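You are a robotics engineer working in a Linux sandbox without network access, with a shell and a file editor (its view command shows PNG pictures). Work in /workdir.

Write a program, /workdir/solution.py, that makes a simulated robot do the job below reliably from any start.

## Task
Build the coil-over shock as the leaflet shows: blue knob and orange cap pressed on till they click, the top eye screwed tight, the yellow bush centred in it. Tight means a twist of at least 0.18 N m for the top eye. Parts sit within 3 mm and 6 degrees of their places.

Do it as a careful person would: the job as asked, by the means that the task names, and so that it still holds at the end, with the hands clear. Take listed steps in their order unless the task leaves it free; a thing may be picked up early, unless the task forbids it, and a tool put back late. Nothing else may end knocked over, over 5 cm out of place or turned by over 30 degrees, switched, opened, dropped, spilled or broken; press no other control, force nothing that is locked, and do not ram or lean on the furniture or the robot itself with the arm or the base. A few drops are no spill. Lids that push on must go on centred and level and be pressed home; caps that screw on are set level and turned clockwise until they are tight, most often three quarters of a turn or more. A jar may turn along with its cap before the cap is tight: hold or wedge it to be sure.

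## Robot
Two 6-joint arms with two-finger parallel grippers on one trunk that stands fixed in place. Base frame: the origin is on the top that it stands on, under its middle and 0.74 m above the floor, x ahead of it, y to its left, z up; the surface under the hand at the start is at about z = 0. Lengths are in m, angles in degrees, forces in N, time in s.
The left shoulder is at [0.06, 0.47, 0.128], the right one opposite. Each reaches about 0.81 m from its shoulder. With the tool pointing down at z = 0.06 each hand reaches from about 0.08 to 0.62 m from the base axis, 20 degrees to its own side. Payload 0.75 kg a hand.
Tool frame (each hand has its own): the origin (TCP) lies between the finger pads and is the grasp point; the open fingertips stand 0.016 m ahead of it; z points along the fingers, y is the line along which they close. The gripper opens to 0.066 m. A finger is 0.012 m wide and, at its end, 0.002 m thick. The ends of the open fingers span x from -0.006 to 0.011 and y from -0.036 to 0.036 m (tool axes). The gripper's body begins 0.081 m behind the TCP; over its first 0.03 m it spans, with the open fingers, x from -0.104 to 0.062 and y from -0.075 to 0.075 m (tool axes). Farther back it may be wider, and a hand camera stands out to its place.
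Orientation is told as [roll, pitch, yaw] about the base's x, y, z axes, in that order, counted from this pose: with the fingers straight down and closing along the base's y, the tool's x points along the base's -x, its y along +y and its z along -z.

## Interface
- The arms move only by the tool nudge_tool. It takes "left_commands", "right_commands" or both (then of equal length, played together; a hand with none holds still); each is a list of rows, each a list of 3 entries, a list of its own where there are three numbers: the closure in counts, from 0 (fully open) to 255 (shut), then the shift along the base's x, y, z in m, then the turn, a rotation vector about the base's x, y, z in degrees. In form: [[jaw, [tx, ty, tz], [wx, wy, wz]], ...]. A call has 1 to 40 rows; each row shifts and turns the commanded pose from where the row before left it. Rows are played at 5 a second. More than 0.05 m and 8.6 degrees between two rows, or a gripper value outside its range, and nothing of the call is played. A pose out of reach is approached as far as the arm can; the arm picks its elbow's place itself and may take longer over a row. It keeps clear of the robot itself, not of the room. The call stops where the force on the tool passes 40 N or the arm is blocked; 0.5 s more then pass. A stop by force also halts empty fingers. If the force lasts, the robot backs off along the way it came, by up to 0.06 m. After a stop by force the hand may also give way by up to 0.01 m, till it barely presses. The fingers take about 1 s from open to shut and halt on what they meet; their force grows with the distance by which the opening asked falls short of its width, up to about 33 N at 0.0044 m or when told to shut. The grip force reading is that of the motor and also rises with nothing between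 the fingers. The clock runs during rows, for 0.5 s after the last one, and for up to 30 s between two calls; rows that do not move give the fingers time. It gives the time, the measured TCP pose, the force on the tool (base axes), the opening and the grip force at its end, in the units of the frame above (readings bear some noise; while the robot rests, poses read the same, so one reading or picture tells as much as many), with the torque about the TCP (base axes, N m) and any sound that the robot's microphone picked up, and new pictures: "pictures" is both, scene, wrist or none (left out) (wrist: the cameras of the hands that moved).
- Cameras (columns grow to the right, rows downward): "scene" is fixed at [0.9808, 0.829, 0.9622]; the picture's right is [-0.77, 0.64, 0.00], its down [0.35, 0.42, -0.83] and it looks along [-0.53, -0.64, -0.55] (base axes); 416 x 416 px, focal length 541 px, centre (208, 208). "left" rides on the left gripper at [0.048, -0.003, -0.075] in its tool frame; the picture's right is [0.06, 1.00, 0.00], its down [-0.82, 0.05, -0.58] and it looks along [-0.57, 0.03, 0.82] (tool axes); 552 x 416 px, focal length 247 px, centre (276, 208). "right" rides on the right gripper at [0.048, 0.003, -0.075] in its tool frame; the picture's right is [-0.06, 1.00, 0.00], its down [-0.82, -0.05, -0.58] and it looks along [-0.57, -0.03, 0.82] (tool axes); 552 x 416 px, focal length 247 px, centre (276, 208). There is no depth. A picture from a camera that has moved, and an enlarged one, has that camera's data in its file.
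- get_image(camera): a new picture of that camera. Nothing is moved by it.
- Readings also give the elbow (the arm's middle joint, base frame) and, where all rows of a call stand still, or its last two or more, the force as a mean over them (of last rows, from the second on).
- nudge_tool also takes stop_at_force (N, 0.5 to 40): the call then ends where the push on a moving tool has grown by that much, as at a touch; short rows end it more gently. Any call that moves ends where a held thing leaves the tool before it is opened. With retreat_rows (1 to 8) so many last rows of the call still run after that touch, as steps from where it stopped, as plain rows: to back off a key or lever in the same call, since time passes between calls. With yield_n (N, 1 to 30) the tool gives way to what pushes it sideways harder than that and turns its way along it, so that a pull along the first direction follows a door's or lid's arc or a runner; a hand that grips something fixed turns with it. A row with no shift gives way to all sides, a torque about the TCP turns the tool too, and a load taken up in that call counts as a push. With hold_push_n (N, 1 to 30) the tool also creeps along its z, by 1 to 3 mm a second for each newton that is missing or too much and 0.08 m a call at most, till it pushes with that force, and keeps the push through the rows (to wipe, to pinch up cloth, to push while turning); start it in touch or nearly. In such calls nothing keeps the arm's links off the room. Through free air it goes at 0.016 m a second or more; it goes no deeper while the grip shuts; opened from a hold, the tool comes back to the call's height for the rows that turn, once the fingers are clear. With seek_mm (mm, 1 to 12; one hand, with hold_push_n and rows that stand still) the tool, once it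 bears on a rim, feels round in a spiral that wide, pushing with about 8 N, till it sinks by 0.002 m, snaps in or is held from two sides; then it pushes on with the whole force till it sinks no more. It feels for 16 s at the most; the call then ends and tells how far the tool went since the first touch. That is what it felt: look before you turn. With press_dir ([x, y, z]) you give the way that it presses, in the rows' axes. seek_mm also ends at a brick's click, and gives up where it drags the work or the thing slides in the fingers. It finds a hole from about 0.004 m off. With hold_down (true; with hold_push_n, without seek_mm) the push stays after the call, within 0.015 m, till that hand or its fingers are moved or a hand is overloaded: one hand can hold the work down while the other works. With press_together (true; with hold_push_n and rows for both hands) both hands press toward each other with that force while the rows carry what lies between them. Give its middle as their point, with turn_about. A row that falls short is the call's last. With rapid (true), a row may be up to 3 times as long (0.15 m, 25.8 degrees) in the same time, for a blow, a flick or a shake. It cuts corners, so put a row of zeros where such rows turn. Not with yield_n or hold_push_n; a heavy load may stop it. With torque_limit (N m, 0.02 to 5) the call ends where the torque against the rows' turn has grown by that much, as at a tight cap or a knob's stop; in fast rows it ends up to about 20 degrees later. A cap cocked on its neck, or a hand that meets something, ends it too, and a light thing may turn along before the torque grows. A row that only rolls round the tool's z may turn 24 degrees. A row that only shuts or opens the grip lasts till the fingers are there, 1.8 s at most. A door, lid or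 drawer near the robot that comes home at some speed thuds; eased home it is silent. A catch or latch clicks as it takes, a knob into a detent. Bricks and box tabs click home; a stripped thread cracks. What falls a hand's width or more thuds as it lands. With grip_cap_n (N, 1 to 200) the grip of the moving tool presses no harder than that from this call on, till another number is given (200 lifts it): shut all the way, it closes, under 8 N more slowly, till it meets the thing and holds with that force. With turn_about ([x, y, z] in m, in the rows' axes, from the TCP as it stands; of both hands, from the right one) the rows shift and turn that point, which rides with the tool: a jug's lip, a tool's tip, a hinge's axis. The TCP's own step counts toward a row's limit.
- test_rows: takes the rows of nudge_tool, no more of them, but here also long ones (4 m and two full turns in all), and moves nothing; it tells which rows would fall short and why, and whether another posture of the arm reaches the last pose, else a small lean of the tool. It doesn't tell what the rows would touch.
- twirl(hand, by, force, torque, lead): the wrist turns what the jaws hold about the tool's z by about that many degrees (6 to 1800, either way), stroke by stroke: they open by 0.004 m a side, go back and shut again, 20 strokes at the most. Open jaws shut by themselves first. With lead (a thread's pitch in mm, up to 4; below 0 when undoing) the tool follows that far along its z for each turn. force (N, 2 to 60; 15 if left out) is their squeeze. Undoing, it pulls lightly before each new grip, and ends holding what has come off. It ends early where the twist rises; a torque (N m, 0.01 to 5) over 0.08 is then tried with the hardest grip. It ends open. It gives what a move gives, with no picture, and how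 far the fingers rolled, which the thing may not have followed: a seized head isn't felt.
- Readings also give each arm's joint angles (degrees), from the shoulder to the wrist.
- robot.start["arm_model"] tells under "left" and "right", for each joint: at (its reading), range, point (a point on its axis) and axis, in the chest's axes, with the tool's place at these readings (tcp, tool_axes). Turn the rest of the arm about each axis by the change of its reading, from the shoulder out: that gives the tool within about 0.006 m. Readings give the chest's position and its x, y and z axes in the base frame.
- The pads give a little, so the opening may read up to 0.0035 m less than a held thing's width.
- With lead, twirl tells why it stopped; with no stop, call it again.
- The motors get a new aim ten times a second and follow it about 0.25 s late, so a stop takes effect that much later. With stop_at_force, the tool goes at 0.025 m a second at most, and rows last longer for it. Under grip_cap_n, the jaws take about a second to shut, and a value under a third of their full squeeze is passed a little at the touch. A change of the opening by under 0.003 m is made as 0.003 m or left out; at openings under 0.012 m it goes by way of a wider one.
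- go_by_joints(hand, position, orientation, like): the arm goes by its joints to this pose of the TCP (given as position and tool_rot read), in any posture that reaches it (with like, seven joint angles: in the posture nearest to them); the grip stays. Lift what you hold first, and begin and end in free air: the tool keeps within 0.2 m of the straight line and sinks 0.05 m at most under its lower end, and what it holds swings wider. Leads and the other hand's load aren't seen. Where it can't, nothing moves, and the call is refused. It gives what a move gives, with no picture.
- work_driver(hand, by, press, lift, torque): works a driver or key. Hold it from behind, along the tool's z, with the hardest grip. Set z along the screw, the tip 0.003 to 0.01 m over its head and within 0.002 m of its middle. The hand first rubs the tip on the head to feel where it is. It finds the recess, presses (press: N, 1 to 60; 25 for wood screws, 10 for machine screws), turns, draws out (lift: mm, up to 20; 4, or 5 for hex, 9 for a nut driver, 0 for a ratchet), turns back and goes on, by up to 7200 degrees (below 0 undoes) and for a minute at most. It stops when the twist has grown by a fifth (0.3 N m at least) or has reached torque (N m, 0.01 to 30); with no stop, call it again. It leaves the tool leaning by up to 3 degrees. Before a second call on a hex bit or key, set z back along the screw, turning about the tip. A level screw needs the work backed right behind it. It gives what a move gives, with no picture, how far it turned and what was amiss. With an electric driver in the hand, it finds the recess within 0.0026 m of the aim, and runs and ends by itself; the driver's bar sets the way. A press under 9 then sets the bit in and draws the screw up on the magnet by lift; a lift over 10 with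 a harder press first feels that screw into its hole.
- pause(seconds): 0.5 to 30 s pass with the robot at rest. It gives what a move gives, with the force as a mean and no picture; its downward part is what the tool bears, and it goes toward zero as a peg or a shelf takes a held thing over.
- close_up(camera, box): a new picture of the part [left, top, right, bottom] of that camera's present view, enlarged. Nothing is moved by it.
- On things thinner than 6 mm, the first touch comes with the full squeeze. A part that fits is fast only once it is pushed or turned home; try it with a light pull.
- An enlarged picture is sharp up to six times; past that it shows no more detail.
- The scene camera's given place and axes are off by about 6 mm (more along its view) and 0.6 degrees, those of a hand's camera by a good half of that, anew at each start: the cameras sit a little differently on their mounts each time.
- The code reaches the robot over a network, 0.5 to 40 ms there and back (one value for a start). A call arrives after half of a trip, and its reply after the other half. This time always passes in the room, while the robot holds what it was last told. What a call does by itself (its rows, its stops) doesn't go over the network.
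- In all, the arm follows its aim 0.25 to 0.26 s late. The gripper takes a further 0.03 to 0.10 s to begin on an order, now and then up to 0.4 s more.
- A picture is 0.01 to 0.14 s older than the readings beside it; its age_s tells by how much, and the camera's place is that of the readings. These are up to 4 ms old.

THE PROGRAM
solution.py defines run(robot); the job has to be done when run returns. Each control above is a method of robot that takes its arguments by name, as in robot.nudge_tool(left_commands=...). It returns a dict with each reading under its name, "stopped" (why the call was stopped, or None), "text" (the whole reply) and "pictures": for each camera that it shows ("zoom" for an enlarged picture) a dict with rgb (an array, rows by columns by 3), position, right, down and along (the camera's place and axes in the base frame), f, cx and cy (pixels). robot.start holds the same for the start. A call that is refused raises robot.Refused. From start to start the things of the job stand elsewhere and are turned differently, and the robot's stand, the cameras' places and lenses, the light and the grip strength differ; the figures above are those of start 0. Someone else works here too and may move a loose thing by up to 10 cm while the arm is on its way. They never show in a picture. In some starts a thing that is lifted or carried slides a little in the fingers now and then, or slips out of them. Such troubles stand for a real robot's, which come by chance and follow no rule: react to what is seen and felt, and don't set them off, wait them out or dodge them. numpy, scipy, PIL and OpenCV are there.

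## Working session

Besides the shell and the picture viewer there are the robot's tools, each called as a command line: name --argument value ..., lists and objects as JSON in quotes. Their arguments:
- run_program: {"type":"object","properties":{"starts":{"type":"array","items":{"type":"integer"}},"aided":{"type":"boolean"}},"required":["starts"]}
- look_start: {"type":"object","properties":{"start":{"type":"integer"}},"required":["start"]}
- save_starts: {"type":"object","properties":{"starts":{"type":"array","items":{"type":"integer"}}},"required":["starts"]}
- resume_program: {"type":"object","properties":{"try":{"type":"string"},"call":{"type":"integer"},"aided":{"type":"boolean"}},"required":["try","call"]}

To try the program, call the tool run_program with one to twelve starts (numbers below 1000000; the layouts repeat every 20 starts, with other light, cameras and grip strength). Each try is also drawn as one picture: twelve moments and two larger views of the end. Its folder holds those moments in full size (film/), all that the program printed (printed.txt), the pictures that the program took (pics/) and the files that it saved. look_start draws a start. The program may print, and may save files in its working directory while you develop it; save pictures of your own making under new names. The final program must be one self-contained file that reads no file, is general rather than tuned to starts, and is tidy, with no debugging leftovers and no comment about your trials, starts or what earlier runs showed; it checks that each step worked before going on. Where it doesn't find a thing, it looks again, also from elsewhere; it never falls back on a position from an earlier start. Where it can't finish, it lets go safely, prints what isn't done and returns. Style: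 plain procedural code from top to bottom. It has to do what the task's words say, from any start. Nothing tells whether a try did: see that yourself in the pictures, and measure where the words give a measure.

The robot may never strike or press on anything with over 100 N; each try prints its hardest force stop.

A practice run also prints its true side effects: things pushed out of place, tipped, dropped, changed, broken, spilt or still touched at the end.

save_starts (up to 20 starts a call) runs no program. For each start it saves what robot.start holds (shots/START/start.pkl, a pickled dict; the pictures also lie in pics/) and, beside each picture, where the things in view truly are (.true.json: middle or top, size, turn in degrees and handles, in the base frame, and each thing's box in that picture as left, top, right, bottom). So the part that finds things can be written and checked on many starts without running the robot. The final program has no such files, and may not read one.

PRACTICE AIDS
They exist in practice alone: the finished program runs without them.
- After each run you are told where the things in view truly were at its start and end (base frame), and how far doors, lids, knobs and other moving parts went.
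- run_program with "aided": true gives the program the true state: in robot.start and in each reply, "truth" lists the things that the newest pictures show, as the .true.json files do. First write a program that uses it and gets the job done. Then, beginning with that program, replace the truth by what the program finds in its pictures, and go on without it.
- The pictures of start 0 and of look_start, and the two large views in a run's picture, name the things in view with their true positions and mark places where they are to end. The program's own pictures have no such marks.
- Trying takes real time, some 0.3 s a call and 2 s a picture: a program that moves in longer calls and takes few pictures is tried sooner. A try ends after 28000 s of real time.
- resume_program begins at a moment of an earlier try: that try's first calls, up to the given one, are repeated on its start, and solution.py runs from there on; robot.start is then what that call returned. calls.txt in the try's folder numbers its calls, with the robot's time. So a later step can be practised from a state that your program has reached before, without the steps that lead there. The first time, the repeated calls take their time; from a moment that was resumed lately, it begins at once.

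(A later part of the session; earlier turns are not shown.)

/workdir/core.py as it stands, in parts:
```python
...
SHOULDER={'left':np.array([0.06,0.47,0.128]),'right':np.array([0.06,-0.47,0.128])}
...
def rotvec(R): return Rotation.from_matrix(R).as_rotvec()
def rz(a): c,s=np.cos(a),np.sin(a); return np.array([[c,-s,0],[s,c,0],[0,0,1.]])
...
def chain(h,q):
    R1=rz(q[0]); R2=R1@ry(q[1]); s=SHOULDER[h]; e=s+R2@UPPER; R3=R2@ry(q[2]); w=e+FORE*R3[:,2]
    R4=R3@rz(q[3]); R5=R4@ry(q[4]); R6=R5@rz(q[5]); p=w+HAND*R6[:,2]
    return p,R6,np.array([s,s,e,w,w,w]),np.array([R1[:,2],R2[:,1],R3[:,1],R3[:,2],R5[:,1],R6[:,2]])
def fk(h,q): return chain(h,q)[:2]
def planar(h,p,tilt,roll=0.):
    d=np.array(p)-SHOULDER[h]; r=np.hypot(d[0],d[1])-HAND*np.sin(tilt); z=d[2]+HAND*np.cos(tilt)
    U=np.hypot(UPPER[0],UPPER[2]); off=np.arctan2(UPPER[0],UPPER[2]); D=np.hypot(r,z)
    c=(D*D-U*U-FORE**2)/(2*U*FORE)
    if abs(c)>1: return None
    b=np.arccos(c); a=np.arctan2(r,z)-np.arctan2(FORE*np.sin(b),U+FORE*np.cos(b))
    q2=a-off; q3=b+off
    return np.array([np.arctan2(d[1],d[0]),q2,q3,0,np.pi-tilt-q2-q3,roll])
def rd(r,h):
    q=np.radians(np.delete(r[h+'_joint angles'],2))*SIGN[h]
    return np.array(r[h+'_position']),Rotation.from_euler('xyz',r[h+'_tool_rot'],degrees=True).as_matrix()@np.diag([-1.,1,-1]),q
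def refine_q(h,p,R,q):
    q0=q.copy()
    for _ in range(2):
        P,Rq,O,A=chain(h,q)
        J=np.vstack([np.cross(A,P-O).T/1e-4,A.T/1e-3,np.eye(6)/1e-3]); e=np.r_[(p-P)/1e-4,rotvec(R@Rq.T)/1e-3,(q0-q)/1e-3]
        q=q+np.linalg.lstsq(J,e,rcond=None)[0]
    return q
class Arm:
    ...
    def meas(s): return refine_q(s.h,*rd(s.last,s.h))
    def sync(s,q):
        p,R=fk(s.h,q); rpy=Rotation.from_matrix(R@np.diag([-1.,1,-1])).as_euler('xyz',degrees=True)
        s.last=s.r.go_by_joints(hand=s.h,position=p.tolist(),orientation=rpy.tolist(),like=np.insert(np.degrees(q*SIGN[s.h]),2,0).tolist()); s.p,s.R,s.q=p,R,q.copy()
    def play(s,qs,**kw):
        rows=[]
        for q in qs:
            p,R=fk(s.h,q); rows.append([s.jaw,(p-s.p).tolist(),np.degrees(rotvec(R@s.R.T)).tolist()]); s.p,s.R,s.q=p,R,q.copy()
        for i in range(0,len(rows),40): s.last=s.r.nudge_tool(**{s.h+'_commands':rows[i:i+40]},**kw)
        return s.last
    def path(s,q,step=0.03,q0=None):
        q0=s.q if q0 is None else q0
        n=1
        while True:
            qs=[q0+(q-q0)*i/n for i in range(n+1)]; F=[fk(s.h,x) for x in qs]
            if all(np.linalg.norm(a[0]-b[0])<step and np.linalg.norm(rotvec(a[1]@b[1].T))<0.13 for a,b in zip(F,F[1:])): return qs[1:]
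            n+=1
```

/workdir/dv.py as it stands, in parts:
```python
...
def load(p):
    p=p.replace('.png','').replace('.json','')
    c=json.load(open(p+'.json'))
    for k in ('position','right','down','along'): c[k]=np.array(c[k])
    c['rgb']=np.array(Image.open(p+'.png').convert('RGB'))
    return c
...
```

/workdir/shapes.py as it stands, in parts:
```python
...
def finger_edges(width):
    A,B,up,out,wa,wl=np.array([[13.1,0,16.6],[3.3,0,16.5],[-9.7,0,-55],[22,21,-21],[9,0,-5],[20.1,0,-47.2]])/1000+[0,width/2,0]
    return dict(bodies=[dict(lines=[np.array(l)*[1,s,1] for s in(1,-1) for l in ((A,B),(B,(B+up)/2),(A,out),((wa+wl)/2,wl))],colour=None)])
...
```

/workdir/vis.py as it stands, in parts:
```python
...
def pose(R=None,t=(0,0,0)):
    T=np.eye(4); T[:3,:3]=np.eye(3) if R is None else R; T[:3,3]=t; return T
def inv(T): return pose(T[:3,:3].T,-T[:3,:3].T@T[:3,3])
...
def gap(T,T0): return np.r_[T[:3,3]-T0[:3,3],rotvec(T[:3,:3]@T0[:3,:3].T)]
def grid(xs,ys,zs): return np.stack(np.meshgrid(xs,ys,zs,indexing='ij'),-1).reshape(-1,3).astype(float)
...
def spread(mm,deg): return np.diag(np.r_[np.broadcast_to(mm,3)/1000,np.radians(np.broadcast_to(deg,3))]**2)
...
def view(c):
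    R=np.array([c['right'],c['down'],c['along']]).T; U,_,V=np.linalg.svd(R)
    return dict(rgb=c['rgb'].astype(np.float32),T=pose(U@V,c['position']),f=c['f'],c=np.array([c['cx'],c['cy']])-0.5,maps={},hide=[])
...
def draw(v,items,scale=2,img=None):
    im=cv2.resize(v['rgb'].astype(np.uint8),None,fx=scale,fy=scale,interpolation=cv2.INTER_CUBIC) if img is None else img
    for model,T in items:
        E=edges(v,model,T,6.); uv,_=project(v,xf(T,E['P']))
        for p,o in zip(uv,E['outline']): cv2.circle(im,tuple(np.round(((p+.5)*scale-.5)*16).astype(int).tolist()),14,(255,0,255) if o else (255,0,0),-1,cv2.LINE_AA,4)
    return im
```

```bash
cd /workdir && cat > tmp/sag.py <<'E'
import sys; sys.path.insert(0,'/workdir'); sys.path.insert(0,'/workdir/tmp')
from em2 import *
for j in range(6):
    print('joint',j+1)
    for s,h,V in sets:
        A=np.array([[1,v['tau'][j] if j else 0,v['dir'][j]] for v in V[1:]]); y=np.degrees([v['q'][j]-v['qc'][j] for v in V[1:]])
        x=np.linalg.lstsq(A,y,rcond=None)[0]; print('  ',s[4:],h[0],x.round(2),(y-A@x).std().round(2),'tau range',A[:,1].min().round(2),A[:,1].max().round(2))
E
python3 tmp/sag.py
```

```text
joint 1
   start0 l [-0.23  0.   -0.07] 0.45 tau range 0.0 0.0
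   start0 r [-0.47  0.    0.01] 0.38 tau range 0.0 0.0
   start12 l [-0.24  0.   -0.15] 0.39 tau range 0.0 0.0
   start12 r [-0.55  0.   -0.19] 0.4 tau range 0.0 0.0
   start17 l [-0.26  0.    0.02] 0.4 tau range 0.0 0.0
   start17 r [ 0.22  0.   -0.27] 0.26 tau range 0.0 0.0
   start3 l [0.69 0.   0.02] 0.43 tau range 0.0 0.0
   start3 r [ 0.27  0.   -0.18] 0.25 tau range 0.0 0.0
joint 2
   start0 l [-0.44  0.24 -0.84] 0.22 tau range -0.7 6.3
   start0 r [-0.77  0.24 -0.71] 0.36 tau range -0.28 6.28
   start12 l [-0.54  0.23 -0.74] 0.22 tau range -0.81 6.32
   start12 r [-0.53  0.17 -0.72] 0.46 tau range -0.3 6.27
   start17 l [-0.27  0.15 -0.76] 0.34 tau range -0.47 6.29
   start17 r [-0.73  0.24 -0.75] 0.32 tau range -0.1 5.69
   start3 l [-1.02  0.36 -0.82] 0.44 tau range 0.24 6.32
   start3 r [-0.52  0.2  -0.76] 0.25 tau range -0.23 6.3
joint 3
   start0 l [-1.77  0.51 -0.53] 0.22 tau range 3.36 4.13
   start0 r [-0.6   0.15 -0.3 ] 0.33 tau range 3.34 4.1
   start12 l [-0.53  0.22 -0.41] 0.19 tau range 3.36 4.13
   start12 r [ 1.14 -0.35 -0.37] 0.25 tau range 3.35 4.07
   start17 l [ 3.66 -0.89 -0.51] 0.39 tau range 3.38 4.09
   start17 r [-0.06  0.09 -0.55] 0.32 tau range 3.35 3.98
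   start3 l [-6.72  1.79 -0.62] 0.37 tau range 3.35 4.06
   start3 r [ 0.92 -0.15 -0.54] 0.28 tau range 3.37 4.03
joint 4
   start0 l [   0.01 -130.31   -0.  ] 0.15 tau range -0.01 0.01
   start0 r [  -0.53 -175.72   -0.16] 0.49 tau range -0.02 0.0
   start12 l [   0.02 -118.79    0.04] 0.13 tau range -0.01 0.01
   start12 r [  0.19 -92.26   0.22] 0.33 tau range -0.02 -0.0
   start17 l [   0.01 -130.29   -0.  ] 0.18 tau range -0.01 0.01
   start17 r [  0.03 -95.86   0.02] 0.07 tau range -0.01 0.01
   start3 l [  -0.19 -103.99    0.29] 0.55 tau range 0.01 0.02
   start3 r [   0.15 -139.07    0.04] 0.3 tau range -0.0 0.01
joint 5
   start0 l [-0.08  0.46 -0.25] 0.13 tau range -0.01 0.54
   start0 r [ 0.53  0.65 -0.25] 0.5 tau range -0.01 0.53
   start12 l [-0.07  0.4  -0.3 ] 0.21 tau range -0.01 0.54
   start12 r [ 0.46  1.6  -0.23] 0.36 tau range -0.01 0.48
   start17 l [-0.07  0.47 -0.3 ] 0.28 tau range -0.01 0.54
   start17 r [ 0.01  1.02 -0.07] 0.33 tau range -0.01 0.46
   start3 l [ 0.53  0.61 -0.1 ] 0.33 tau range -0.01 0.53
   start3 r [-0.44  1.49 -0.02] 0.27 tau range -0.01 0.54
joint 6
   start0 l [-0.21  0.    0.14] 0.76 tau range -0.0 0.0
   start0 r [-0.97 -0.    0.06] 1.12 tau range -0.0 0.0
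   start12 l [-0.19  0.    0.3 ] 0.51 tau range -0.0 0.0
   start12 r [-1.12  0.    0.14] 0.99 tau range -0.0 0.0
   start17 l [-0.4   0.    0.44] 0.58 tau range -0.0 0.0
   start17 r [0.01 0.   0.07] 0.31 tau range -0.0 0.0
   start3 l [ 1.21 -0.    0.37] 1.12 tau range -0.0 0.0
   start3 r [0.29 0.   0.01] 0.76 tau range -0.0 0.0
```

```bash
cd /workdir && cat > tmp/t5.py <<'E'
import sys; sys.path.insert(0,'/workdir'); sys.path.insert(0,'/workdir/tmp')
from ba import *
d=pickle.load(open('runs/009_start12/out.pkl','rb'))
h,c,rr,q=d['hand'][17]; v=view(c); p,R,q=rd(rr,h); m=finger_edges(0.066); T0=pose(R,p); r=fit(v,m,T0,spread(3,.4))
im=draw(v,[(m,r['T'])],3); Image.fromarray(im[250:]).save('tmp/a.png'); print(r['score'],inv(T0)@r['T'])
E
python3 tmp/t5.py
```

```text
0.6013015731152651 [[ 1.     -0.0004 -0.0047 -0.0018]
 [ 0.0004  1.     -0.0029 -0.0001]
 [ 0.0047  0.0029  1.     -0.0057]
 [ 0.      0.      0.      1.    ]]
```

View /workdir/tmp/a.png

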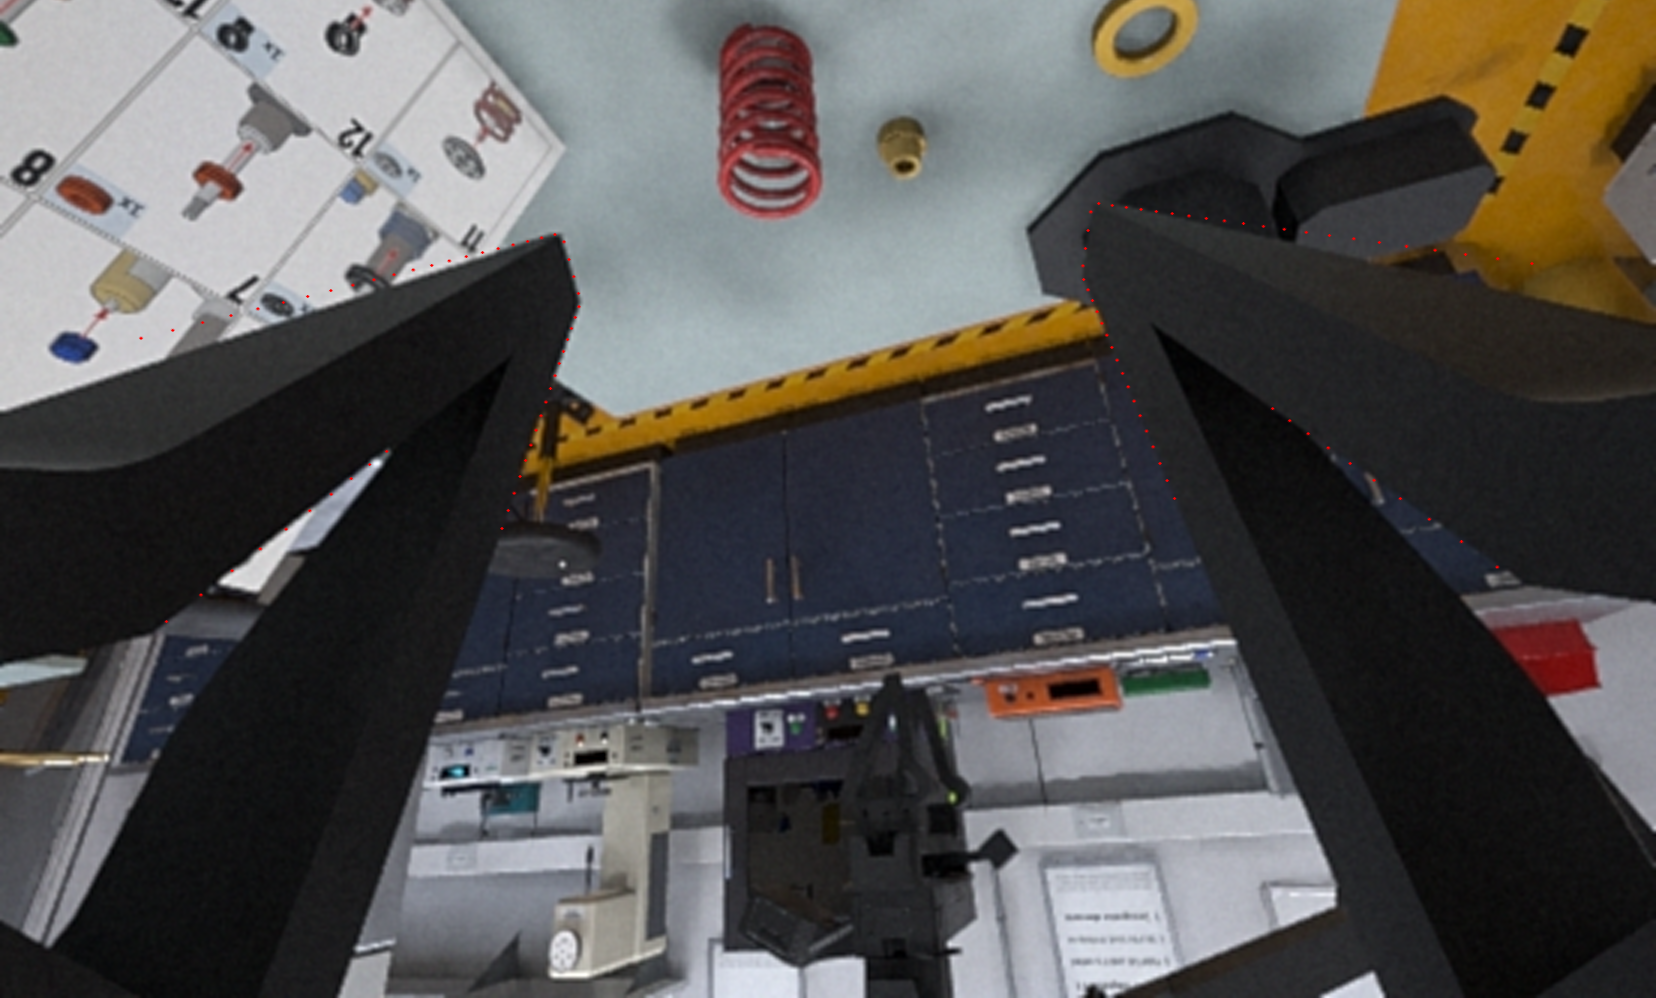

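```bash
cd /workdir
cat > solution.py <<'E'
import sys,time,pickle; sys.path.insert(0,'/workdir')
from core import *
def run(robot):
    rng=np.random.default_rng(int(robot.start['pictures']['scene']['f']*10))
    A={h:Arm(robot,h) for h in ('left','right')}; out=[]; fing=[]
    def P(h,az,r,z,t,roll=0):
        az=np.radians(az)*(1 if h=='right' else -1)
        return planar(h,SHOULDER[h]*[1,1,0]+[r*np.cos(az),r*np.sin(az),z],np.radians(t),np.radians(roll))
    for h in A: A[h].sync(P(h,0,0.25,0.33,0))
    for h,a in A.items():
        q=P(h,75,0.26,0.2,25); a.play(a.path(P(h,75,0.26,0.33,0),0.04)); a.play(a.path(q,0.04))
        for jaw in (0,80,160,230,255):
            a.jaw=jaw; r=a.play([q]*6,pictures='wrist'); fing.append((h,r['pictures'][h],{k:v for k,v in r.items() if k not in('pictures','text')}))
        a.jaw=0; a.play(a.path(P(h,75,0.26,0.33,0),0.04)); a.play(a.path(P(h,0,0.25,0.33,0),0.04))
    h='right'; a=A[h]; n=0; a.play(a.path(P(h,60,0.25,0.33,0),0.04))
    while n<14:
        t=rng.uniform(0,55); q=P(h,rng.uniform(55,80),rng.uniform(0.2,0.5),rng.uniform(0.29,0.33),t,rng.uniform(-20,20))
        if q is None or q[2]>np.radians(160) or q[1]<np.radians(-60): continue
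        q[3]=rng.uniform(-.1,.1); n+=1; rec=[]
        q0=a.meas(); a.play(a.path(q,0.04)+[q]); rec.append((q,a.meas(),a.last['time_s']))
        if n<4:
            for s in (1,2,4): a.last=robot.pause(seconds=s); rec.append((q,a.meas(),a.last['time_s']))
        for amp in (1,-1,0,1,0):
            qc=q+amp*np.radians([.8,1.6,1.2,1,1,1]); a.play([qc]*2); rec.append((qc,a.meas(),a.last['time_s']))
        out.append((q0,rec))
    pickle.dump(dict(servo=out,fing=fing),open('out.pkl','wb'))
E
```

```text
(no output)
```

run_program --starts '[3,10]'

```text
start 3: the program ran to its end; ended at 156 s after 114 calls; force stops 0; side effects: none; picture: runs/010_start3/film.png
truly, at the start (base frame, m): preload ring middle [0.166, 0.216, 0.006], turned -54.0 degrees; thrust seat middle [0.25, -0.12, 0.027], turned -81.0 degrees; helper spring middle [0.275, 0.116, 0.014], turned -81.0 degrees; spring coupler middle [0.003, -0.236, 0.009], turned -123.0 degrees; travel packer middle [0.175, -0.132, 0.025], turned -81.0 degrees; bump cone middle [0.19, 0.418, 0.015], turned -126.0 degrees; main spring middle [0.303, 0.266, 0.051], turned -96.0 degrees; top perch middle [0.164, 0.316, 0.007], turned -104.0 degrees; eye bush middle [0.202, -0.229, 0.032], turned -81.0 degrees; body cap middle [0.028, -0.133, 0.006], turned -94.0 degrees; top eye middle [0.281, -0.216, 0.046], turned -81.0 degrees; adjuster knob middle [0.071, 0.182, 0.008], turned -115.0 degrees; leaflet middle [0.48, 0.054, 0.133], turned -95.0 degrees; spring board middle [0.228, -0.174, 0.014], turned -81.0 degrees
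truly, at the end (base frame, m): preload ring middle [0.166, 0.216, 0.006], turned -54.0 degrees; thrust seat middle [0.25, -0.12, 0.027], turned -81.0 degrees; helper spring middle [0.275, 0.116, 0.014], turned -81.0 degrees; spring coupler middle [0.003, -0.236, 0.009], turned -123.0 degrees; travel packer middle [0.175, -0.132, 0.025], turned -81.0 degrees; bump cone middle [0.19, 0.418, 0.015], turned -126.0 degrees; main spring middle [0.303, 0.266, 0.051], turned -96.0 degrees; top perch middle [0.164, 0.316, 0.007], turned -104.0 degrees; eye bush middle [0.202, -0.229, 0.032], turned -81.0 degrees; body cap middle [0.028, -0.133, 0.006], turned -94.0 degrees; top eye middle [0.281, -0.216, 0.046], turned -81.0 degrees; adjuster knob middle [0.071, 0.182, 0.008], turned -115.0 degrees; spring board middle [0.228, -0.174, 0.014], turned -81.0 degrees; leaflet middle [0.48, 0.054, 0.133], turned -95.0 degrees

start 10: the program ran to its end; ended at 151 s after 114 calls; force stops 0; side effects: none; picture: runs/010_start10/film.png
truly, at the start (base frame, m): preload ring middle [0.255, -0.313, 0.006], turned 120.0 degrees; thrust seat middle [0.072, 0.159, 0.027], turned 93.0 degrees; helper spring middle [0.141, -0.196, 0.014], turned 124.0 degrees; spring coupler middle [0.233, 0.272, 0.009], turned 73.0 degrees; travel packer middle [0.148, 0.163, 0.025], turned 93.0 degrees; bump cone middle [0.192, -0.404, 0.015], turned 76.0 degrees; main spring middle [0.053, -0.286, 0.051], turned 54.0 degrees; top perch middle [0.283, -0.181, 0.007], turned 87.0 degrees; eye bush middle [0.132, 0.262, 0.032], turned 93.0 degrees; body cap middle [0.237, 0.025, 0.006], turned 117.0 degrees; top eye middle [0.052, 0.258, 0.046], turned 93.0 degrees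; adjuster knob middle [0.141, -0.297, 0.008], turned 75.0 degrees
truly, at the end (base frame, m): preload ring middle [0.255, -0.313, 0.006], turned 120.0 degrees; thrust seat middle [0.072, 0.159, 0.027], turned 93.0 degrees; helper spring middle [0.141, -0.196, 0.014], turned 124.0 degrees; spring coupler middle [0.233, 0.272, 0.009], turned 73.0 degrees; travel packer middle [0.148, 0.163, 0.025], turned 93.0 degrees; bump cone middle [0.192, -0.404, 0.015], turned 76.0 degrees; main spring middle [0.053, -0.286, 0.051], turned 54.0 degrees; top perch middle [0.283, -0.181, 0.007], turned 87.0 degrees; eye bush middle [0.132, 0.262, 0.032], turned 93.0 degrees; body cap middle [0.237, 0.025, 0.006], turned 117.0 degrees; top eye middle [0.052, 0.258, 0.046], turned 93.0 degrees; adjuster knob middle [0.141, -0.297, 0.008], turned 75.0 degrees
```

```bash
cd /workdir && cat > tmp/sag2.py <<'E'
import sys; sys.path.insert(0,'/workdir')
import pickle
from core import *
for s in (3,10):
    d=pickle.load(open(f'runs/010_start{s}/out.pkl','rb'))['servo']
    q0,rec=d[1]; print('dir',np.sign(rec[0][1]-q0))
    for qc,qm,t in rec: print(round(t,1),np.degrees(qm-qc).round(2),np.degrees(qm-rec[0][0]).round(2))
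    # mid and half width
    R=[]
    for q0,rec in d:
        (c1,m1,_),(c2,m2,_),(c3,m3,_),(c4,m4,_),_=rec[-5:]
        P,Rr,O,A=chain('right',m1); w=O[3]; r=lambda p,j:np.cross(p-O[j],[0,0,-1])@A[j]
        lo,hi=np.degrees(m2-c2),np.degrees(m4-c4)
        R.append(np.r_[(lo+hi)/2,(lo-hi)/2,r(O[2],1),r(w,2),r(P,4)])
    R=np.array(R); print('mid',R[:,:6].mean(0).round(2),R[:,:6].std(0).round(2),'half',R[:,6:12].mean(0).round(2),R[:,6:12].std(0).round(2))
    for j,c in ((1,[12,13,14]),(2,[13,14]),(4,[14])):
        A=R[:,c]; x=np.linalg.lstsq(A,R[:,j],rcond=None)[0]; A2=np.c_[np.ones(len(R)),A@x]; y=np.linalg.lstsq(A2,R[:,6+j],rcond=None)[0]
        print(j+1,x.round(2),(R[:,j]-A@x).std().round(3),(R[:,j]-A@x).mean().round(3),'half',y.round(2),(R[:,6+j]-A2@y).std().round(3))
E
python3 tmp/sag2.py
```

```text
dir [ 1.  1. -1.  1. -1. -1.]
57.2 [-0.16  0.23  0.77  0.01  0.14  0.09] [-0.16  0.23  0.77  0.01  0.14  0.09]
58.7 [-0.15  0.3   0.57  0.01  0.1   0.11] [-0.15  0.3   0.57  0.01  0.1   0.11]
61.3 [-0.16  0.36  0.39  0.02  0.11  0.07] [-0.16  0.36  0.39  0.02  0.11  0.07]
65.8 [-0.16  0.39  0.28  0.09  0.12  0.06] [-0.16  0.39  0.28  0.09  0.12  0.06]
66.7 [-0.18  0.05 -0.22 -0.16 -0.24 -0.18] [0.62 1.65 0.98 0.84 0.76 0.82]
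67.7 [ 0.23  1.62  0.45 -0.18  0.5   0.4 ] [-0.57  0.02 -0.75 -1.18 -0.5  -0.6 ]
68.6 [-0.06  0.24 -0.74 -0.4   0.45 -0.01] [-0.06  0.24 -0.74 -0.4   0.45 -0.01]
69.6 [-0.28  0.26 -0.49 -0.06  0.24 -0.29] [0.52 1.86 0.71 0.94 1.24 0.71]
70.5 [ 0.17  1.48  0.42 -0.03  0.85  0.1 ] [ 0.17  1.48  0.42 -0.03  0.85  0.1 ]
mid [ 0.01  0.47  0.43 -0.09  0.19 -0.  ] [0.36 0.36 0.25 0.28 0.16 0.44] half [0.07 0.69 0.51 0.12 0.26 0.14] [0.18 0.14 0.07 0.17 0.08 0.21]
2 [ 2.16  3.17 -3.26] 0.196 -0.001 half [0.49 0.42] 0.051
3 [1.18 0.83] 0.252 -0.0 half [0.41 0.23] 0.067
5 [1.93] 0.154 0.008 half [ 0.27 -0.03] 0.077
dir [-1.  1. -1. -1. -1. -1.]
55.7 [ 0.    0.2   0.63  0.16  0.16 -0.2 ] [ 0.    0.2   0.63  0.16  0.16 -0.2 ]
57.2 [-0.02  0.21  0.54  0.16  0.15 -0.21] [-0.02  0.21  0.54  0.16  0.15 -0.21]
59.7 [-0.04  0.25  0.41  0.17  0.15 -0.17] [-0.04  0.25  0.41  0.17  0.15 -0.17]
64.2 [-0.1   0.3   0.26  0.19  0.15 -0.19] [-0.1   0.3   0.26  0.19  0.15 -0.19]
65.2 [-0.21  0.09 -0.34 -0.23 -0.13 -0.28] [0.59 1.69 0.86 0.77 0.87 0.72]
66.1 [ 0.37  1.57  0.69 -0.16  0.48  0.11] [-0.43 -0.03 -0.51 -1.16 -0.52 -0.89]
67.0 [-0.13  0.14 -0.27 -0.07 -0.04 -0.27] [-0.13  0.14 -0.27 -0.07 -0.04 -0.27]
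67.9 [-0.22  0.18 -0.33 -0.16 -0.01 -0.19] [0.58 1.78 0.87 0.84 0.99 0.81]
68.8 [ 0.29  1.75  0.54 -0.    0.46  0.26] [ 0.29  1.75  0.54 -0.    0.46  0.26]
mid [ 0.04  0.6   0.31 -0.08  0.19  0.02] [0.19 0.38 0.11 0.22 0.13 0.26] half [0.16 0.69 0.43 0.11 0.26 0.12] [0.18 0.2  0.16 0.21 0.13 0.21]
2 [3.55 2.6  0.47] 0.088 -0.0 half [0.4  0.49] 0.094
3 [0.92 0.66] 0.105 -0.001 half [-0.28  2.28] 0.138
5 [1.97] 0.138 0.051 half [ 0.32 -0.46] 0.122
```

```bash
cd /workdir && cat > tmp/sag3.py <<'E'
import sys; sys.path.insert(0,'/workdir')
import pickle
from core import *
d=pickle.load(open(f'runs/010_start3/out.pkl','rb'))['servo']
for q0,rec in d[3:11]:
    print('q',np.degrees(rec[0][0]).round(0),'move',np.degrees(rec[0][0]-q0).round(0))
    for qc,qm,t in rec:
        (p,R),(pc,Rc)=fk('right',qm),fk('right',qc); Z=rz(qc[0]).T
        print('   ',np.degrees(qm-qc).round(2),(Z@(p-pc)*1000).round(1),np.degrees(Z@rotvec(R@Rc.T)).round(2))
E
python3 tmp/sag3.py; head -c 1500 runs/010_start3/calls.txt
```

```text
q [74. -2. 81. -5. 88. 16.] move [  5.  16. -20.  -6.  31.  25.]
    [-0.29 -0.07  1.02  0.11 -0.13 -0.39] [-2.3 -1.5 -5.5] [0.03 0.85 0.12]
    [-0.19 -0.06 -0.19 -0.   -0.05 -0.39] [ 0.5 -1.3  1.5] [-0.06 -0.27  0.19]
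    [ 0.19  1.79  0.74 -0.01  0.63  0.04] [  1.7   1.3 -17.2] [0.01 3.15 0.09]
    [-0.24  0.17  0.31  0.03 -0.42 -0.38] [ 1.1 -1.5 -2.7] [-0.06  0.1   0.17]
    [-0.08  0.03 -0.1  -0.17 -0.12 -0.47] [ 0.7 -1.2  0.5] [-0.25 -0.16  0.37]
    [ 0.1   1.68  0.99  0.01  0.18 -0.01] [  1.5   0.7 -17.3] [0.   2.85 0.1 ]
q [ 75. -55. 129.   5.  60.  12.] move [  1. -54.  47.  10. -28.  -4.]
    [ 0.04  0.51  0.31 -0.34 -0.04  0.18] [ 1.2 -0.9 -4.3] [-0.2   0.79 -0.18]
    [-0.33 -0.56  0.08  0.08  0.07 -0.31] [-1.6 -1.   1.4] [-0.13 -0.44 -0.08]
    [ 0.75  0.17  1.05 -0.81  0.55  0.9 ] [ -1.6   0.5 -10.2] [-0.13  1.82 -0.06]
    [ 0.57 -1.13  0.16 -0.92  0.19  0.77] [-3.9 -0.6  2.4] [-0.34 -0.72 -0.2 ]
    [ 0.8  -0.8   0.2  -0.75 -0.01  0.99] [-2.5  0.8  1.4] [-0.07 -0.52 -0.1 ]
    [-0.68  0.46  0.85  0.65  0.85 -0.82] [ -1.7  -0.5 -10. ] [0.05 2.08 0.16]
q [ 75. -40. 113.   5.  82.  19.] move [  1.  14. -17.  -1.  21.   8.]
    [-0.31 -0.5   0.94  0.07  0.07 -0.38] [-3.2 -1.  -4.2] [-0.1   0.48  0.06]
    [-0.22 -0.33 -0.08 -0.16  0.01 -0.  ] [-0.7 -1.4  1.7] [-0.16 -0.4  -0.26]
    [-0.31  1.03  0.63  0.17  0.52 -0.  ] [ 1.  -0.6 -8.9] [ 0.15  2.17 -0.21]
    [-0.19 -0.41 -0.27 -0.08  0.09 -0.19] [-1.1 -1.   3.2] [-0.16 -0.61 -0.03]
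    [-0.02 -0.3  -0.37 -0.14  0.15 -0.19] [-0.6 -0.6  3.3] [-0.21 -0.54  0.14]
    [0.07 0.78 0.56 0.03 0.83 0.39] [-1.3  0.4 -7.7] [ 0.17  2.2  -0.21]
q [ 73. -26. 111.  -1.  43.  -7.] move [ -2.  13.  -2.  -6. -41. -26.]
    [-0.09 -0.08  1.02 -0.03  0.25  0.04] [-2.6 -0.6 -8.3] [ 0.01  1.19 -0.12]
    [-0.25 -0.27 -0.01  0.17  0.22 -0.44] [-1.3 -1.3  1.3] [-0.16 -0.06  0.05]
    [0.08 0.93 1.45 0.18 0.23 0.09] [  0.9   0.9 -18.5] [0.25 2.61 0.04]
    [-0.02 -0.29  0.33 -0.64 -0.39  0.35] [-0.7 -1.6  0.4] [-0.36 -0.35 -0.28]
    [-0.08 -0.27  0.31 -0.1  -0.29 -0.21] [-0.8 -0.8  0.1] [-0.26 -0.25  0.06]
    [-0.01  1.1   1.25 -0.4   0.26  0.29] [  0.8  -1.  -17.9] [-0.17  2.61 -0.22]
q [ 77. -32. 107.  -2.  78.  15.] move [ 4. -6. -5. -1. 35. 22.]
    [-0.67  1.    0.87  0.28 -0.13 -0.7 ] [  1.8  -2.3 -10.4] [-0.03  1.77  0.03]
    [ 0.07 -0.   -0.41 -0.27  0.26  0.05] [ 0.1 -0.6  2.4] [-0.24 -0.16 -0.04]
    [-0.3   1.28  0.95  0.45  0.3  -0.42] [  1.9   0.1 -13.1] [0.24 2.54 0.18]
    [-0.02 -0.28  0.02 -0.27 -0.29 -0.05] [-0.1 -1.   1.7] [-0.28 -0.55 -0.03]
    [ 0.28 -0.06 -0.31 -0.58  0.03  0.37] [ 0.4 -0.6  2.3] [-0.43 -0.35 -0.18]
    [ 0.4   1.09  0.92 -0.17  0.17  0.55] [  1.1   1.4 -11.5] [ 0.07  2.16 -0.14]
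q [ 72.  11.  60.   0.  97. -10.] move [ -5.  41. -48.   2.  19. -26.]
    [ 0.27  0.38  0.44 -0.17  0.29  0.24] [-0.5  1.5 -5.6] [-0.12  1.11 -0.02]
    [ 0.03  0.32 -0.28 -0.27  0.04  0.09] [ 1.4 -0.7 -0.9] [-0.25  0.08 -0.13]
    [ 0.19  1.74  1.49  0.21 -0.03  0.06] [  3.8   2.2 -22.1] [0.21 3.2  0.2 ]
    [-0.13  0.14  0.35 -0.26 -0.16 -0.25] [ 0.4 -1.9 -3. ] [-0.3   0.34  0.02]
    [ 0.07 -0.09  0.36 -0.38 -0.47  0.  ] [ 0.7 -0.8 -1.1] [-0.36 -0.2  -0.04]
    [0.14 1.54 0.48 0.01 0.45 0.17] [  2.5   1.2 -14.8] [ 0.04  2.46 -0.02]
q [ 66. -52. 127.  -4.  54.  10.] move [ -6. -64.  66.  -4. -43.  20.]
    [-0.36  0.57 -0.17  0.31  0.66 -0.75] [ 0.5 -0.7 -2.9] [-0.26  1.1   0.15]
    [ 0.17 -0.62 -0.2  -0.37  0.23  0.27] [-2.1 -0.4  3.7] [-0.16 -0.61 -0.11]
    [-0.49  0.36  0.91  0.29  0.58 -0.52] [ -0.5  -1.4 -10.3] [-0.12  1.88 -0.14]
    [-0.14 -0.73 -0.3  -0.1   0.72 -0.24] [-3.7 -1.   3.5] [-0.27 -0.29 -0.07]
    [-0.59 -0.76 -0.15  0.42  0.15 -0.87] [-2.5 -1.3  3.9] [-0.23 -0.72  0.08]
    [-0.22  0.73  0.56  0.23  0.85 -0.33] [-0.1 -0.4 -9.8] [-0.01  2.16 -0.  ]
q [70. -9. 92. -1. 71.  9.] move [  4.  42. -36.   3.  16.  -1.]
    [-0.08  0.12  0.87 -0.08 -0.28  0.19] [-1.  -0.8 -6.2] [-0.    0.71 -0.25]
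    [ 0.04  0.06 -0.07 -0.27 -0.25  0.17] [ 1.1 -0.6  0.4] [-0.2  -0.26 -0.13]
    [ 0.55  1.57  0.94 -0.28  0.42  0.69] [  1.5   2.9 -18. ] [ 0.04  2.9  -0.11]
    [ 0.37 -0.03  0.34 -0.58 -0.25  0.46] [-0.1  0.7 -1.6] [-0.37  0.05 -0.11]
    [ 0.06 -0.23  0.2  -0.18 -0.3   0.11] [-0.2 -0.2  0.7] [-0.14 -0.33 -0.05]
    [ 0.37  1.35  1.05 -0.19  0.45  0.49] [ -0.5   1.9 -17. ] [ 0.    2.85 -0.1 ]
1 1.7 s go_by_joints
2 2.5 s go_by_joints
3 5.2 s nudge_tool
4 6.6 s nudge_tool
5 8.3 s nudge_tool
6 10.4 s nudge_tool
7 12.4 s nudge_tool
8 14.6 s nudge_tool
9 16.7 s nudge_tool
10 18.0 s nudge_tool
11 20.8 s nudge_tool
12 23.5 s nudge_tool
13 24.9 s nudge_tool
14 26.6 s nudge_tool
15 28.7 s nudge_tool
16 30.7 s nudge_tool
17 32.6 s nudge_tool
18 34.4 s nudge_tool
19 35.7 s nudge_tool
20 38.5 s nudge_tool
21 40.8 s nudge_tool
22 42.4 s nudge_tool
23 43.9 s pause
24 46.4 s pause
25 51.0 s pause
26 51.9 s nudge_tool
27 52.8 s nudge_tool
28 53.8 s nudge_tool
29 54.7 s nudge_tool
30 55.7 s nudge_tool
31 57.2 s nudge_tool
32 58.7 s pause
33 61.3 s pause
34 65.8 s pause
35 66.7 s nudge_tool
36 67.7 s nudge_tool
37 68.6 s nudge_tool
38 69.6 s nudge_tool
39 70.5 s nudge_tool
40 71.8 s nudge_tool
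41 73.4 s pause
42 75.9 s pause
43 80.4 s pause
44 81.4 s nudge_tool
45 82.3 s nudge_tool
46 83.3 s nudge_tool
47 84.2 s nudge_tool
48 85.1 s nudge_tool
49 86.9 s nudge_tool
50 87.8 s nudge_tool
51 88.8 s nudge_tool
52 89.8 s nudge_tool
53 90.8 s nudge_tool
54 91.7 s nudge_tool
55 93.5 s nudge_tool
56 94.5 s nudge_tool
57 95.4 s nudge_tool
58 96.3 s nudge_tool
59 97.5 s nudge_tool
60 98.4 s nudge_tool
61 99.8 s nudge_tool
62 100.7 s nudge_tool
63 101.7 s nudge_tool
64 102.6 s nudge_tool
65 103.5 s nudge_tool
66 104.5 s nudge_tool
67 106.4 s nudge_tool
68 107.4 s nudge_tool
69 108.3 s nudge_tool
70 109.2 s nudge_tool
71 110.2 s nudge_tool
72 111.1 s nudge_tool
73 112.9 s nudge_tool
74 113.8 s
```

```bash
cd /workdir && cat > tmp/sag4.py <<'E'
import sys; sys.path.insert(0,'/workdir')
import pickle
from core import *
from vis import *
d=pickle.load(open(f'runs/009_start3/out.pkl','rb'))
print(d['hand'][3][2]); print({k:v for k,v in d['hand'][3][1].items() if k!='rgb'})
for hh in ('left','right'):
  L=[]
  for h,c,r,qc in d['hand']:
    if h!=hh: continue
    p,R,q=rd(r,h); P,Rq=fk(h,q); C=view(c)['T']; k=[1000]*3+[57.3]*3
    L.append(np.r_[gap(inv(pose(Rq,P))@pose(R,p),np.eye(4))*k,gap(inv(pose(R,p))@C,np.eye(4))*k,gap(inv(pose(Rq,P))@C,np.eye(4))*k])
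  L=np.array(L); print(L.mean(0).round(2)); print(L.std(0).round(3))
E
python3 tmp/sag4.py
```

```text
{'stopped': None, 'time_s': 10.0, 'left_position': [0.2045, 0.0672, 0.3197], 'left_tool_rot': [7.6, -10.7, -110.6], 'left_ft_force': [3.3, -12.4, 7.0], 'left_ft_torque': [-0.14, -0.07, 0.04], 'left_width': 0.0661, 'left_gripper_force': 0.0, 'left_joint angles': [69.7, 7.7, 0.0, 63.5, 1.1, 95.9, -40.0], 'left_elbow': [0.094, 0.3769, 0.4172], 'right_position': [0.3071, -0.4701, 0.3303], 'right_tool_rot': [-0.1, -0.3, 0.2], 'right_ft_force': [-3.2, -0.3, -2.6], 'right_ft_torque': [-0.07, 0.09, -0.01], 'right_width': 0.0661, 'right_gripper_force': 0.0, 'right_joint angles': [0.1, -18.2, 0.0, 89.0, -0.1, 108.9, -0.2], 'right_elbow': [0.023, -0.4701, 0.4321], "left joints allow a turn about the tool's z of": [130.0, -210.0], 'chest position': [0.0, -0.0001, 0.1279], 'chest axes': [[1.0, 0.0, 0.0], [0.0, 1.0, 0.0], [0.0, 0.0, 1.0]], 'truth': [{'name': 'preload ring', 'centre': [0.166, 0.216, 0.006], 'size': [0.056, 0.056, 0.012], 'yaw': -54.0, 'tilt': 0, 'foot_top_z': [0.0, 0.012]}, {'name': 'thrust seat', 'centre': [0.25, -0.12, 0.027], 'size': [0.055, 0.055, 0.009], 'yaw': -81.0, 'tilt': 0, 'foot_top_z': [0.022, 0.031]}, {'name': 'helper spring', 'centre': [0.275, 0.116, 0.014], 'size': [0.052, 0.052, 0.028], 'yaw': -81.0, 'tilt': 0, 'foot_top_z': [0.0, 0.028]}, {'name': 'spring coupler', 'centre': [0.003, -0.236, 0.009], 'size': [0.055, 0.055, 0.018], 'yaw': -123.0, 'tilt': 0, 'foot_top_z': [0.0, 0.018]}, {'name': 'travel packer', 'centre': [0.175, -0.132, 0.025], 'size': [0.031, 0.031, 0.005], 'yaw': -81.0, 'tilt': 0, 'foot_top_z': [0.022, 0.027]}, {'name': 'bump cone', 'centre': [0.19, 0.418, 0.015], 'size': [0.031, 0.031, 0.03], 'yaw': -126.0, 'tilt': 0, 'foot_top_z': [0.0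, 0.03]}, {'name': 'main spring', 'centre': [0.303, 0.266, 0.051], 'size': [0.055, 0.055, 0.102], 'yaw': -96.0, 'tilt': 0, 'foot_top_z': [0.0, 0.102]}, {'name': 'top perch', 'centre': [0.164, 0.316, 0.007], 'size': [0.055, 0.055, 0.013], 'yaw': -104.0, 'tilt': 0, 'foot_top_z': [0.0, 0.013]}, {'name': 'eye bush', 'centre': [0.202, -0.229, 0.032], 'size': [0.02, 0.032, 0.02], 'yaw': -81.0, 'tilt': 6, 'foot_top_z': [0.021, 0.043]}, {'name': 'body cap', 'centre': [0.028, -0.133, 0.006], 'size': [0.034, 0.034, 0.012], 'yaw': -94.0, 'tilt': 0, 'foot_top_z': [0.0, 0.012]}, {'name': 'top eye', 'centre': [0.281, -0.216, 0.046], 'size': [0.032, 0.022, 0.047], 'yaw': -81.0, 'tilt': 0, 'foot_top_z': [0.022, 0.069]}, {'name': 'adjuster knob', 'centre': [0.071, 0.182, 0.008], 'size': [0.024, 0.024, 0.015], 'yaw': -115.0, 'tilt': 0, 'foot_top_z': [0.0, 0.015]}, {'name': 'leaflet', 'centre': [0.48, 0.054, 0.133], 'size': [0.42, 0.193, 0.265], 'yaw': -95.0, 'tilt': 0, 'foot_top_z': [0.0, 0.265]}, {'name': 'spring board', 'centre': [0.228, -0.174, 0.014], 'size': [0.2, 0.15, 0.027], 'yaw': -81.0, 'tilt': 0, 'foot_top_z': [0.0, 0.027]}]}
{'position': array([0.2137, 0.1284, 0.3836]), 'right': array([ 0.9549, -0.2718,  0.1189]), 'down': array([-0.2719, -0.6409,  0.7179]), 'along': array([-0.119 , -0.7178, -0.686 ]), 'f': 247.2, 'cx': 276.0, 'cy': 208.0, 'age_s': 0.05}
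[  0.29  -0.03   0.04  -0.01  -0.03  -0.04  48.01  -3.33 -74.94 -28.04 -26.54  83.67  48.34  -3.41 -74.87 -28.08 -26.54  83.63]
[0.234 0.208 0.267 0.036 0.065 0.042 0.28  0.123 0.162 0.028 0.045 0.046 0.335 0.183 0.235 0.066 0.043 0.046]
[  0.36  -0.01   0.08  -0.01  -0.05   0.05  47.1    3.33 -74.67 -26.8  -28.54  90.29  47.53   3.34 -74.54 -26.84 -28.59  90.34]
[0.278 0.279 0.237 0.033 0.068 0.062 0.121 0.357 0.349 0.04  0.041 0.035 0.251 0.202 0.47  0.048 0.058 0.053]
```

```bash
cd /workdir && cat > tmp/sag5.py <<'E'
import sys; sys.path.insert(0,'/workdir')
import pickle
from core import *
d=pickle.load(open(f'runs/009_start3/out.pkl','rb'))
KP=np.array([43,265,227,78,37,10.4])
prev=None
for h,c,r,qc in d['hand'][15:]:
    q=refine_q(h,*rd(r,h)); P,R,O,A=chain(h,q); J=np.vstack([np.cross(A,P-O).T,A.T]); t=J.T@np.r_[r[h+'_ft_force'],r[h+'_ft_torque']]
    print(np.degrees(q).round(0),np.degrees(q-qc).round(2),np.degrees(t/KP).round(2),'' if prev is None else np.sign(q-prev).astype(int)); prev=q
E
python3 tmp/sag5.py
```

```text
[ 45. -10.  87.   0. 103.   0.] [-0.26 -0.24  0.21  0.09  0.22  0.03] [-0.29  0.06  0.62 -0.12  2.61  0.  ] 
[ 70.  12.  57.  -0. 111.  -0.] [-0.13 -0.33  1.16 -0.09 -0.79 -0.28] [-0.25  0.3   0.9  -0.05  3.3  -0.16] [ 1  1 -1 -1  1 -1]
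[75. 15. 55. -0. 86.  0.] [ 0.09 -0.3   1.38 -0.16 -0.45  0.05] [ 0.19  0.32  0.75  0.04  3.39 -0.27] [ 1  1 -1 -1 -1  1]
[71.  7. 65. -1. 94. 40.] [ 0.55  1.52  0.07 -0.54 -0.49  0.3 ] [-0.2  -0.1  -0.73 -0.07 -3.68 -0.22] [-1 -1  1 -1  1  1]
[ 75.  -9.  86.   0. 103.   1.] [ 0.22  1.4  -0.8   0.01 -0.1   0.51] [ 0.   -0.05 -0.68  0.01 -2.94  0.16] [ 1 -1  1  1  1 -1]
[ 62. -46. 147.  -1.  31.   1.] [ 0.62  0.07  0.12 -0.75  0.22  1.14] [ 0.37 -0.06 -0.65  0.05 -1.82 -0.05] [-1 -1  1 -1 -1  1]
[ 61. -26. 115.  -0.  72.  21.] [ 0.45 -0.62  0.88 -0.5  -0.24  0.41] [-0.02  0.14  0.76  0.04  2.15  0.02] [-1  1 -1  1  1  1]
[ 68. -17. 113.   0.  70. -42.] [-0.11 -0.71  0.96  0.45  0.18 -0.05] [ 0.02  0.21  0.79  0.01  2.6  -0.06] [ 1  1 -1  1 -1 -1]
[ 74. -48. 141.  -0.  56.   0.] [ 0.17  0.25 -0.02 -0.1  -0.06  0.02] [-0.54 -0.12 -0.72 -0.2  -1.9   0.12] [ 1 -1  1 -1 -1  1]
[ 72. -53. 141.  -0.  59.   0.] [ 0.4   0.28  0.61 -0.31  0.01  0.33] [ 0.42  0.21  0.36  0.14 -0.1  -0.21] [-1 -1 -1 -1  1  1]
[ 79. -43. 137.  -1.  62.  30.] [ 0.36 -0.89  0.73 -0.51 -0.08  0.8 ] [-0.23  0.17  0.69 -0.09  1.54 -0.19] [ 1  1 -1 -1  1  1]
[ 67. -23. 114.  -0.  75.  -2.] [ 0.21 -0.7   0.73 -0.02 -0.1   0.48] [0.08 0.15 0.7  0.02 1.81 0.17] [-1  1 -1  1  1 -1]
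[ 76. -57. 149.  -1.  47.   2.] [ 0.63  0.45 -0.46 -1.16  0.13  1.5 ] [-0.21 -0.13 -0.7  -0.1  -1.82 -0.  ] [ 1 -1  1 -1 -1  1]
[ 68. -26. 127.  -0.  64. -12.] [ 0.46 -0.88  0.79 -0.08  0.07  0.74] [0.23 0.14 0.74 0.15 1.99 0.13] [-1  1 -1  1  1 -1]
[ 73. -43. 156.   2.  13.  -2.] [-0.43 -0.19 -0.1   1.7   0.83 -1.9 ] [-0.   -0.09 -0.62 -0.02 -1.42 -0.13] [ 1 -1  1  1 -1  1]
```

```bash
cd /workdir && cat > solution.py <<'E'
import sys,time,pickle; sys.path.insert(0,'/workdir')
from core import *
def run(robot):
    h='right'; a=Arm(robot,h); out={}
    q=planar(h,SHOULDER[h]*[1,1,0]+[0.42,0.15,0.27],np.radians(45)); a.sync(q); a.last=robot.pause(seconds=10); out['q']=q; out['rest']=a.meas()
    for name,d in (('j1',[.15,0,0,0,0,0]),('j2',[0,.25,0,0,0,0]),('j3',[0,0,.25,0,0,0]),('j5',[0,0,0,0,.25,0])):
        rec=[]
        for k in list(range(0,9))+list(range(7,-9,-1))+list(range(-7,1)):
            qc=q+k*np.radians(d); a.play([qc]*2); rec.append((qc,a.meas(),a.last['time_s'],a.last[h+'_ft_force']))
        out[name]=rec
    pickle.dump(out,open('out.pkl','wb'))
E
cat > tmp/sag6.py <<'E'
import sys,glob; sys.path.insert(0,'/workdir')
import pickle
from core import *
import matplotlib; matplotlib.use('Agg'); import matplotlib.pyplot as plt
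d=pickle.load(open(sorted(glob.glob('runs/*/out.pkl'))[-1],'rb')); q=d['q']; print(np.degrees(q),np.degrees(d['rest']-q))
f,ax=plt.subplots(4,1,figsize=(12,12))
for a,k in zip(ax,('j1','j2','j3','j5')):
    a.plot(np.degrees([r[1]-q for r in d[k]]),'.-'); a.plot(np.degrees([(r[0]-q).sum() for r in d[k]]),'k--'); a.grid(); a.legend('123456')
plt.tight_layout(); plt.savefig('tmp/a.png',dpi=80)
E
python3 -c "import matplotlib; print(matplotlib.__version__)"
```

```text
Traceback (most recent call last):
  File "<string>", line 1, in <module>
    import matplotlib; print(matplotlib.__version__)
    ^^^^^^^^^^^^^^^^^
ModuleNotFoundError: No module named 'matplotlib'
```

run_program --starts '[10]'

```text
start 10: the program ran to its end; ended at 133 s after 134 calls; force stops 0; side effects: none; picture: runs/011_start10/film.png
truly, at the start (base frame, m): preload ring middle [0.255, -0.313, 0.006], turned 120.0 degrees; thrust seat middle [0.072, 0.159, 0.027], turned 93.0 degrees; helper spring middle [0.141, -0.196, 0.014], turned 124.0 degrees; spring coupler middle [0.233, 0.272, 0.009], turned 73.0 degrees; travel packer middle [0.148, 0.163, 0.025], turned 93.0 degrees; bump cone middle [0.192, -0.404, 0.015], turned 76.0 degrees; main spring middle [0.053, -0.286, 0.051], turned 54.0 degrees; top perch middle [0.283, -0.181, 0.007], turned 87.0 degrees; eye bush middle [0.132, 0.262, 0.032], turned 93.0 degrees; body cap middle [0.237, 0.025, 0.006], turned 117.0 degrees; top eye middle [0.052, 0.258, 0.046], turned 93.0 degrees; adjuster knob middle [0.141, -0.297, 0.008], turned 75.0 degrees
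truly, at the end (base frame, m): preload ring middle [0.255, -0.313, 0.006], turned 120.0 degrees; thrust seat middle [0.072, 0.159, 0.027], turned 93.0 degrees; helper spring middle [0.141, -0.196, 0.014], turned 124.0 degrees; spring coupler middle [0.233, 0.272, 0.009], turned 73.0 degrees; travel packer middle [0.148, 0.163, 0.025], turned 93.0 degrees; bump cone middle [0.192, -0.404, 0.015], turned 76.0 degrees; main spring middle [0.053, -0.286, 0.051], turned 54.0 degrees; top perch middle [0.283, -0.181, 0.007], turned 87.0 degrees; eye bush middle [0.132, 0.262, 0.032], turned 93.0 degrees; body cap middle [0.237, 0.025, 0.006], turned 117.0 degrees; top eye middle [0.052, 0.258, 0.046], turned 93.0 degrees; adjuster knob middle [0.141, -0.297, 0.008], turned 75.0 degrees
```

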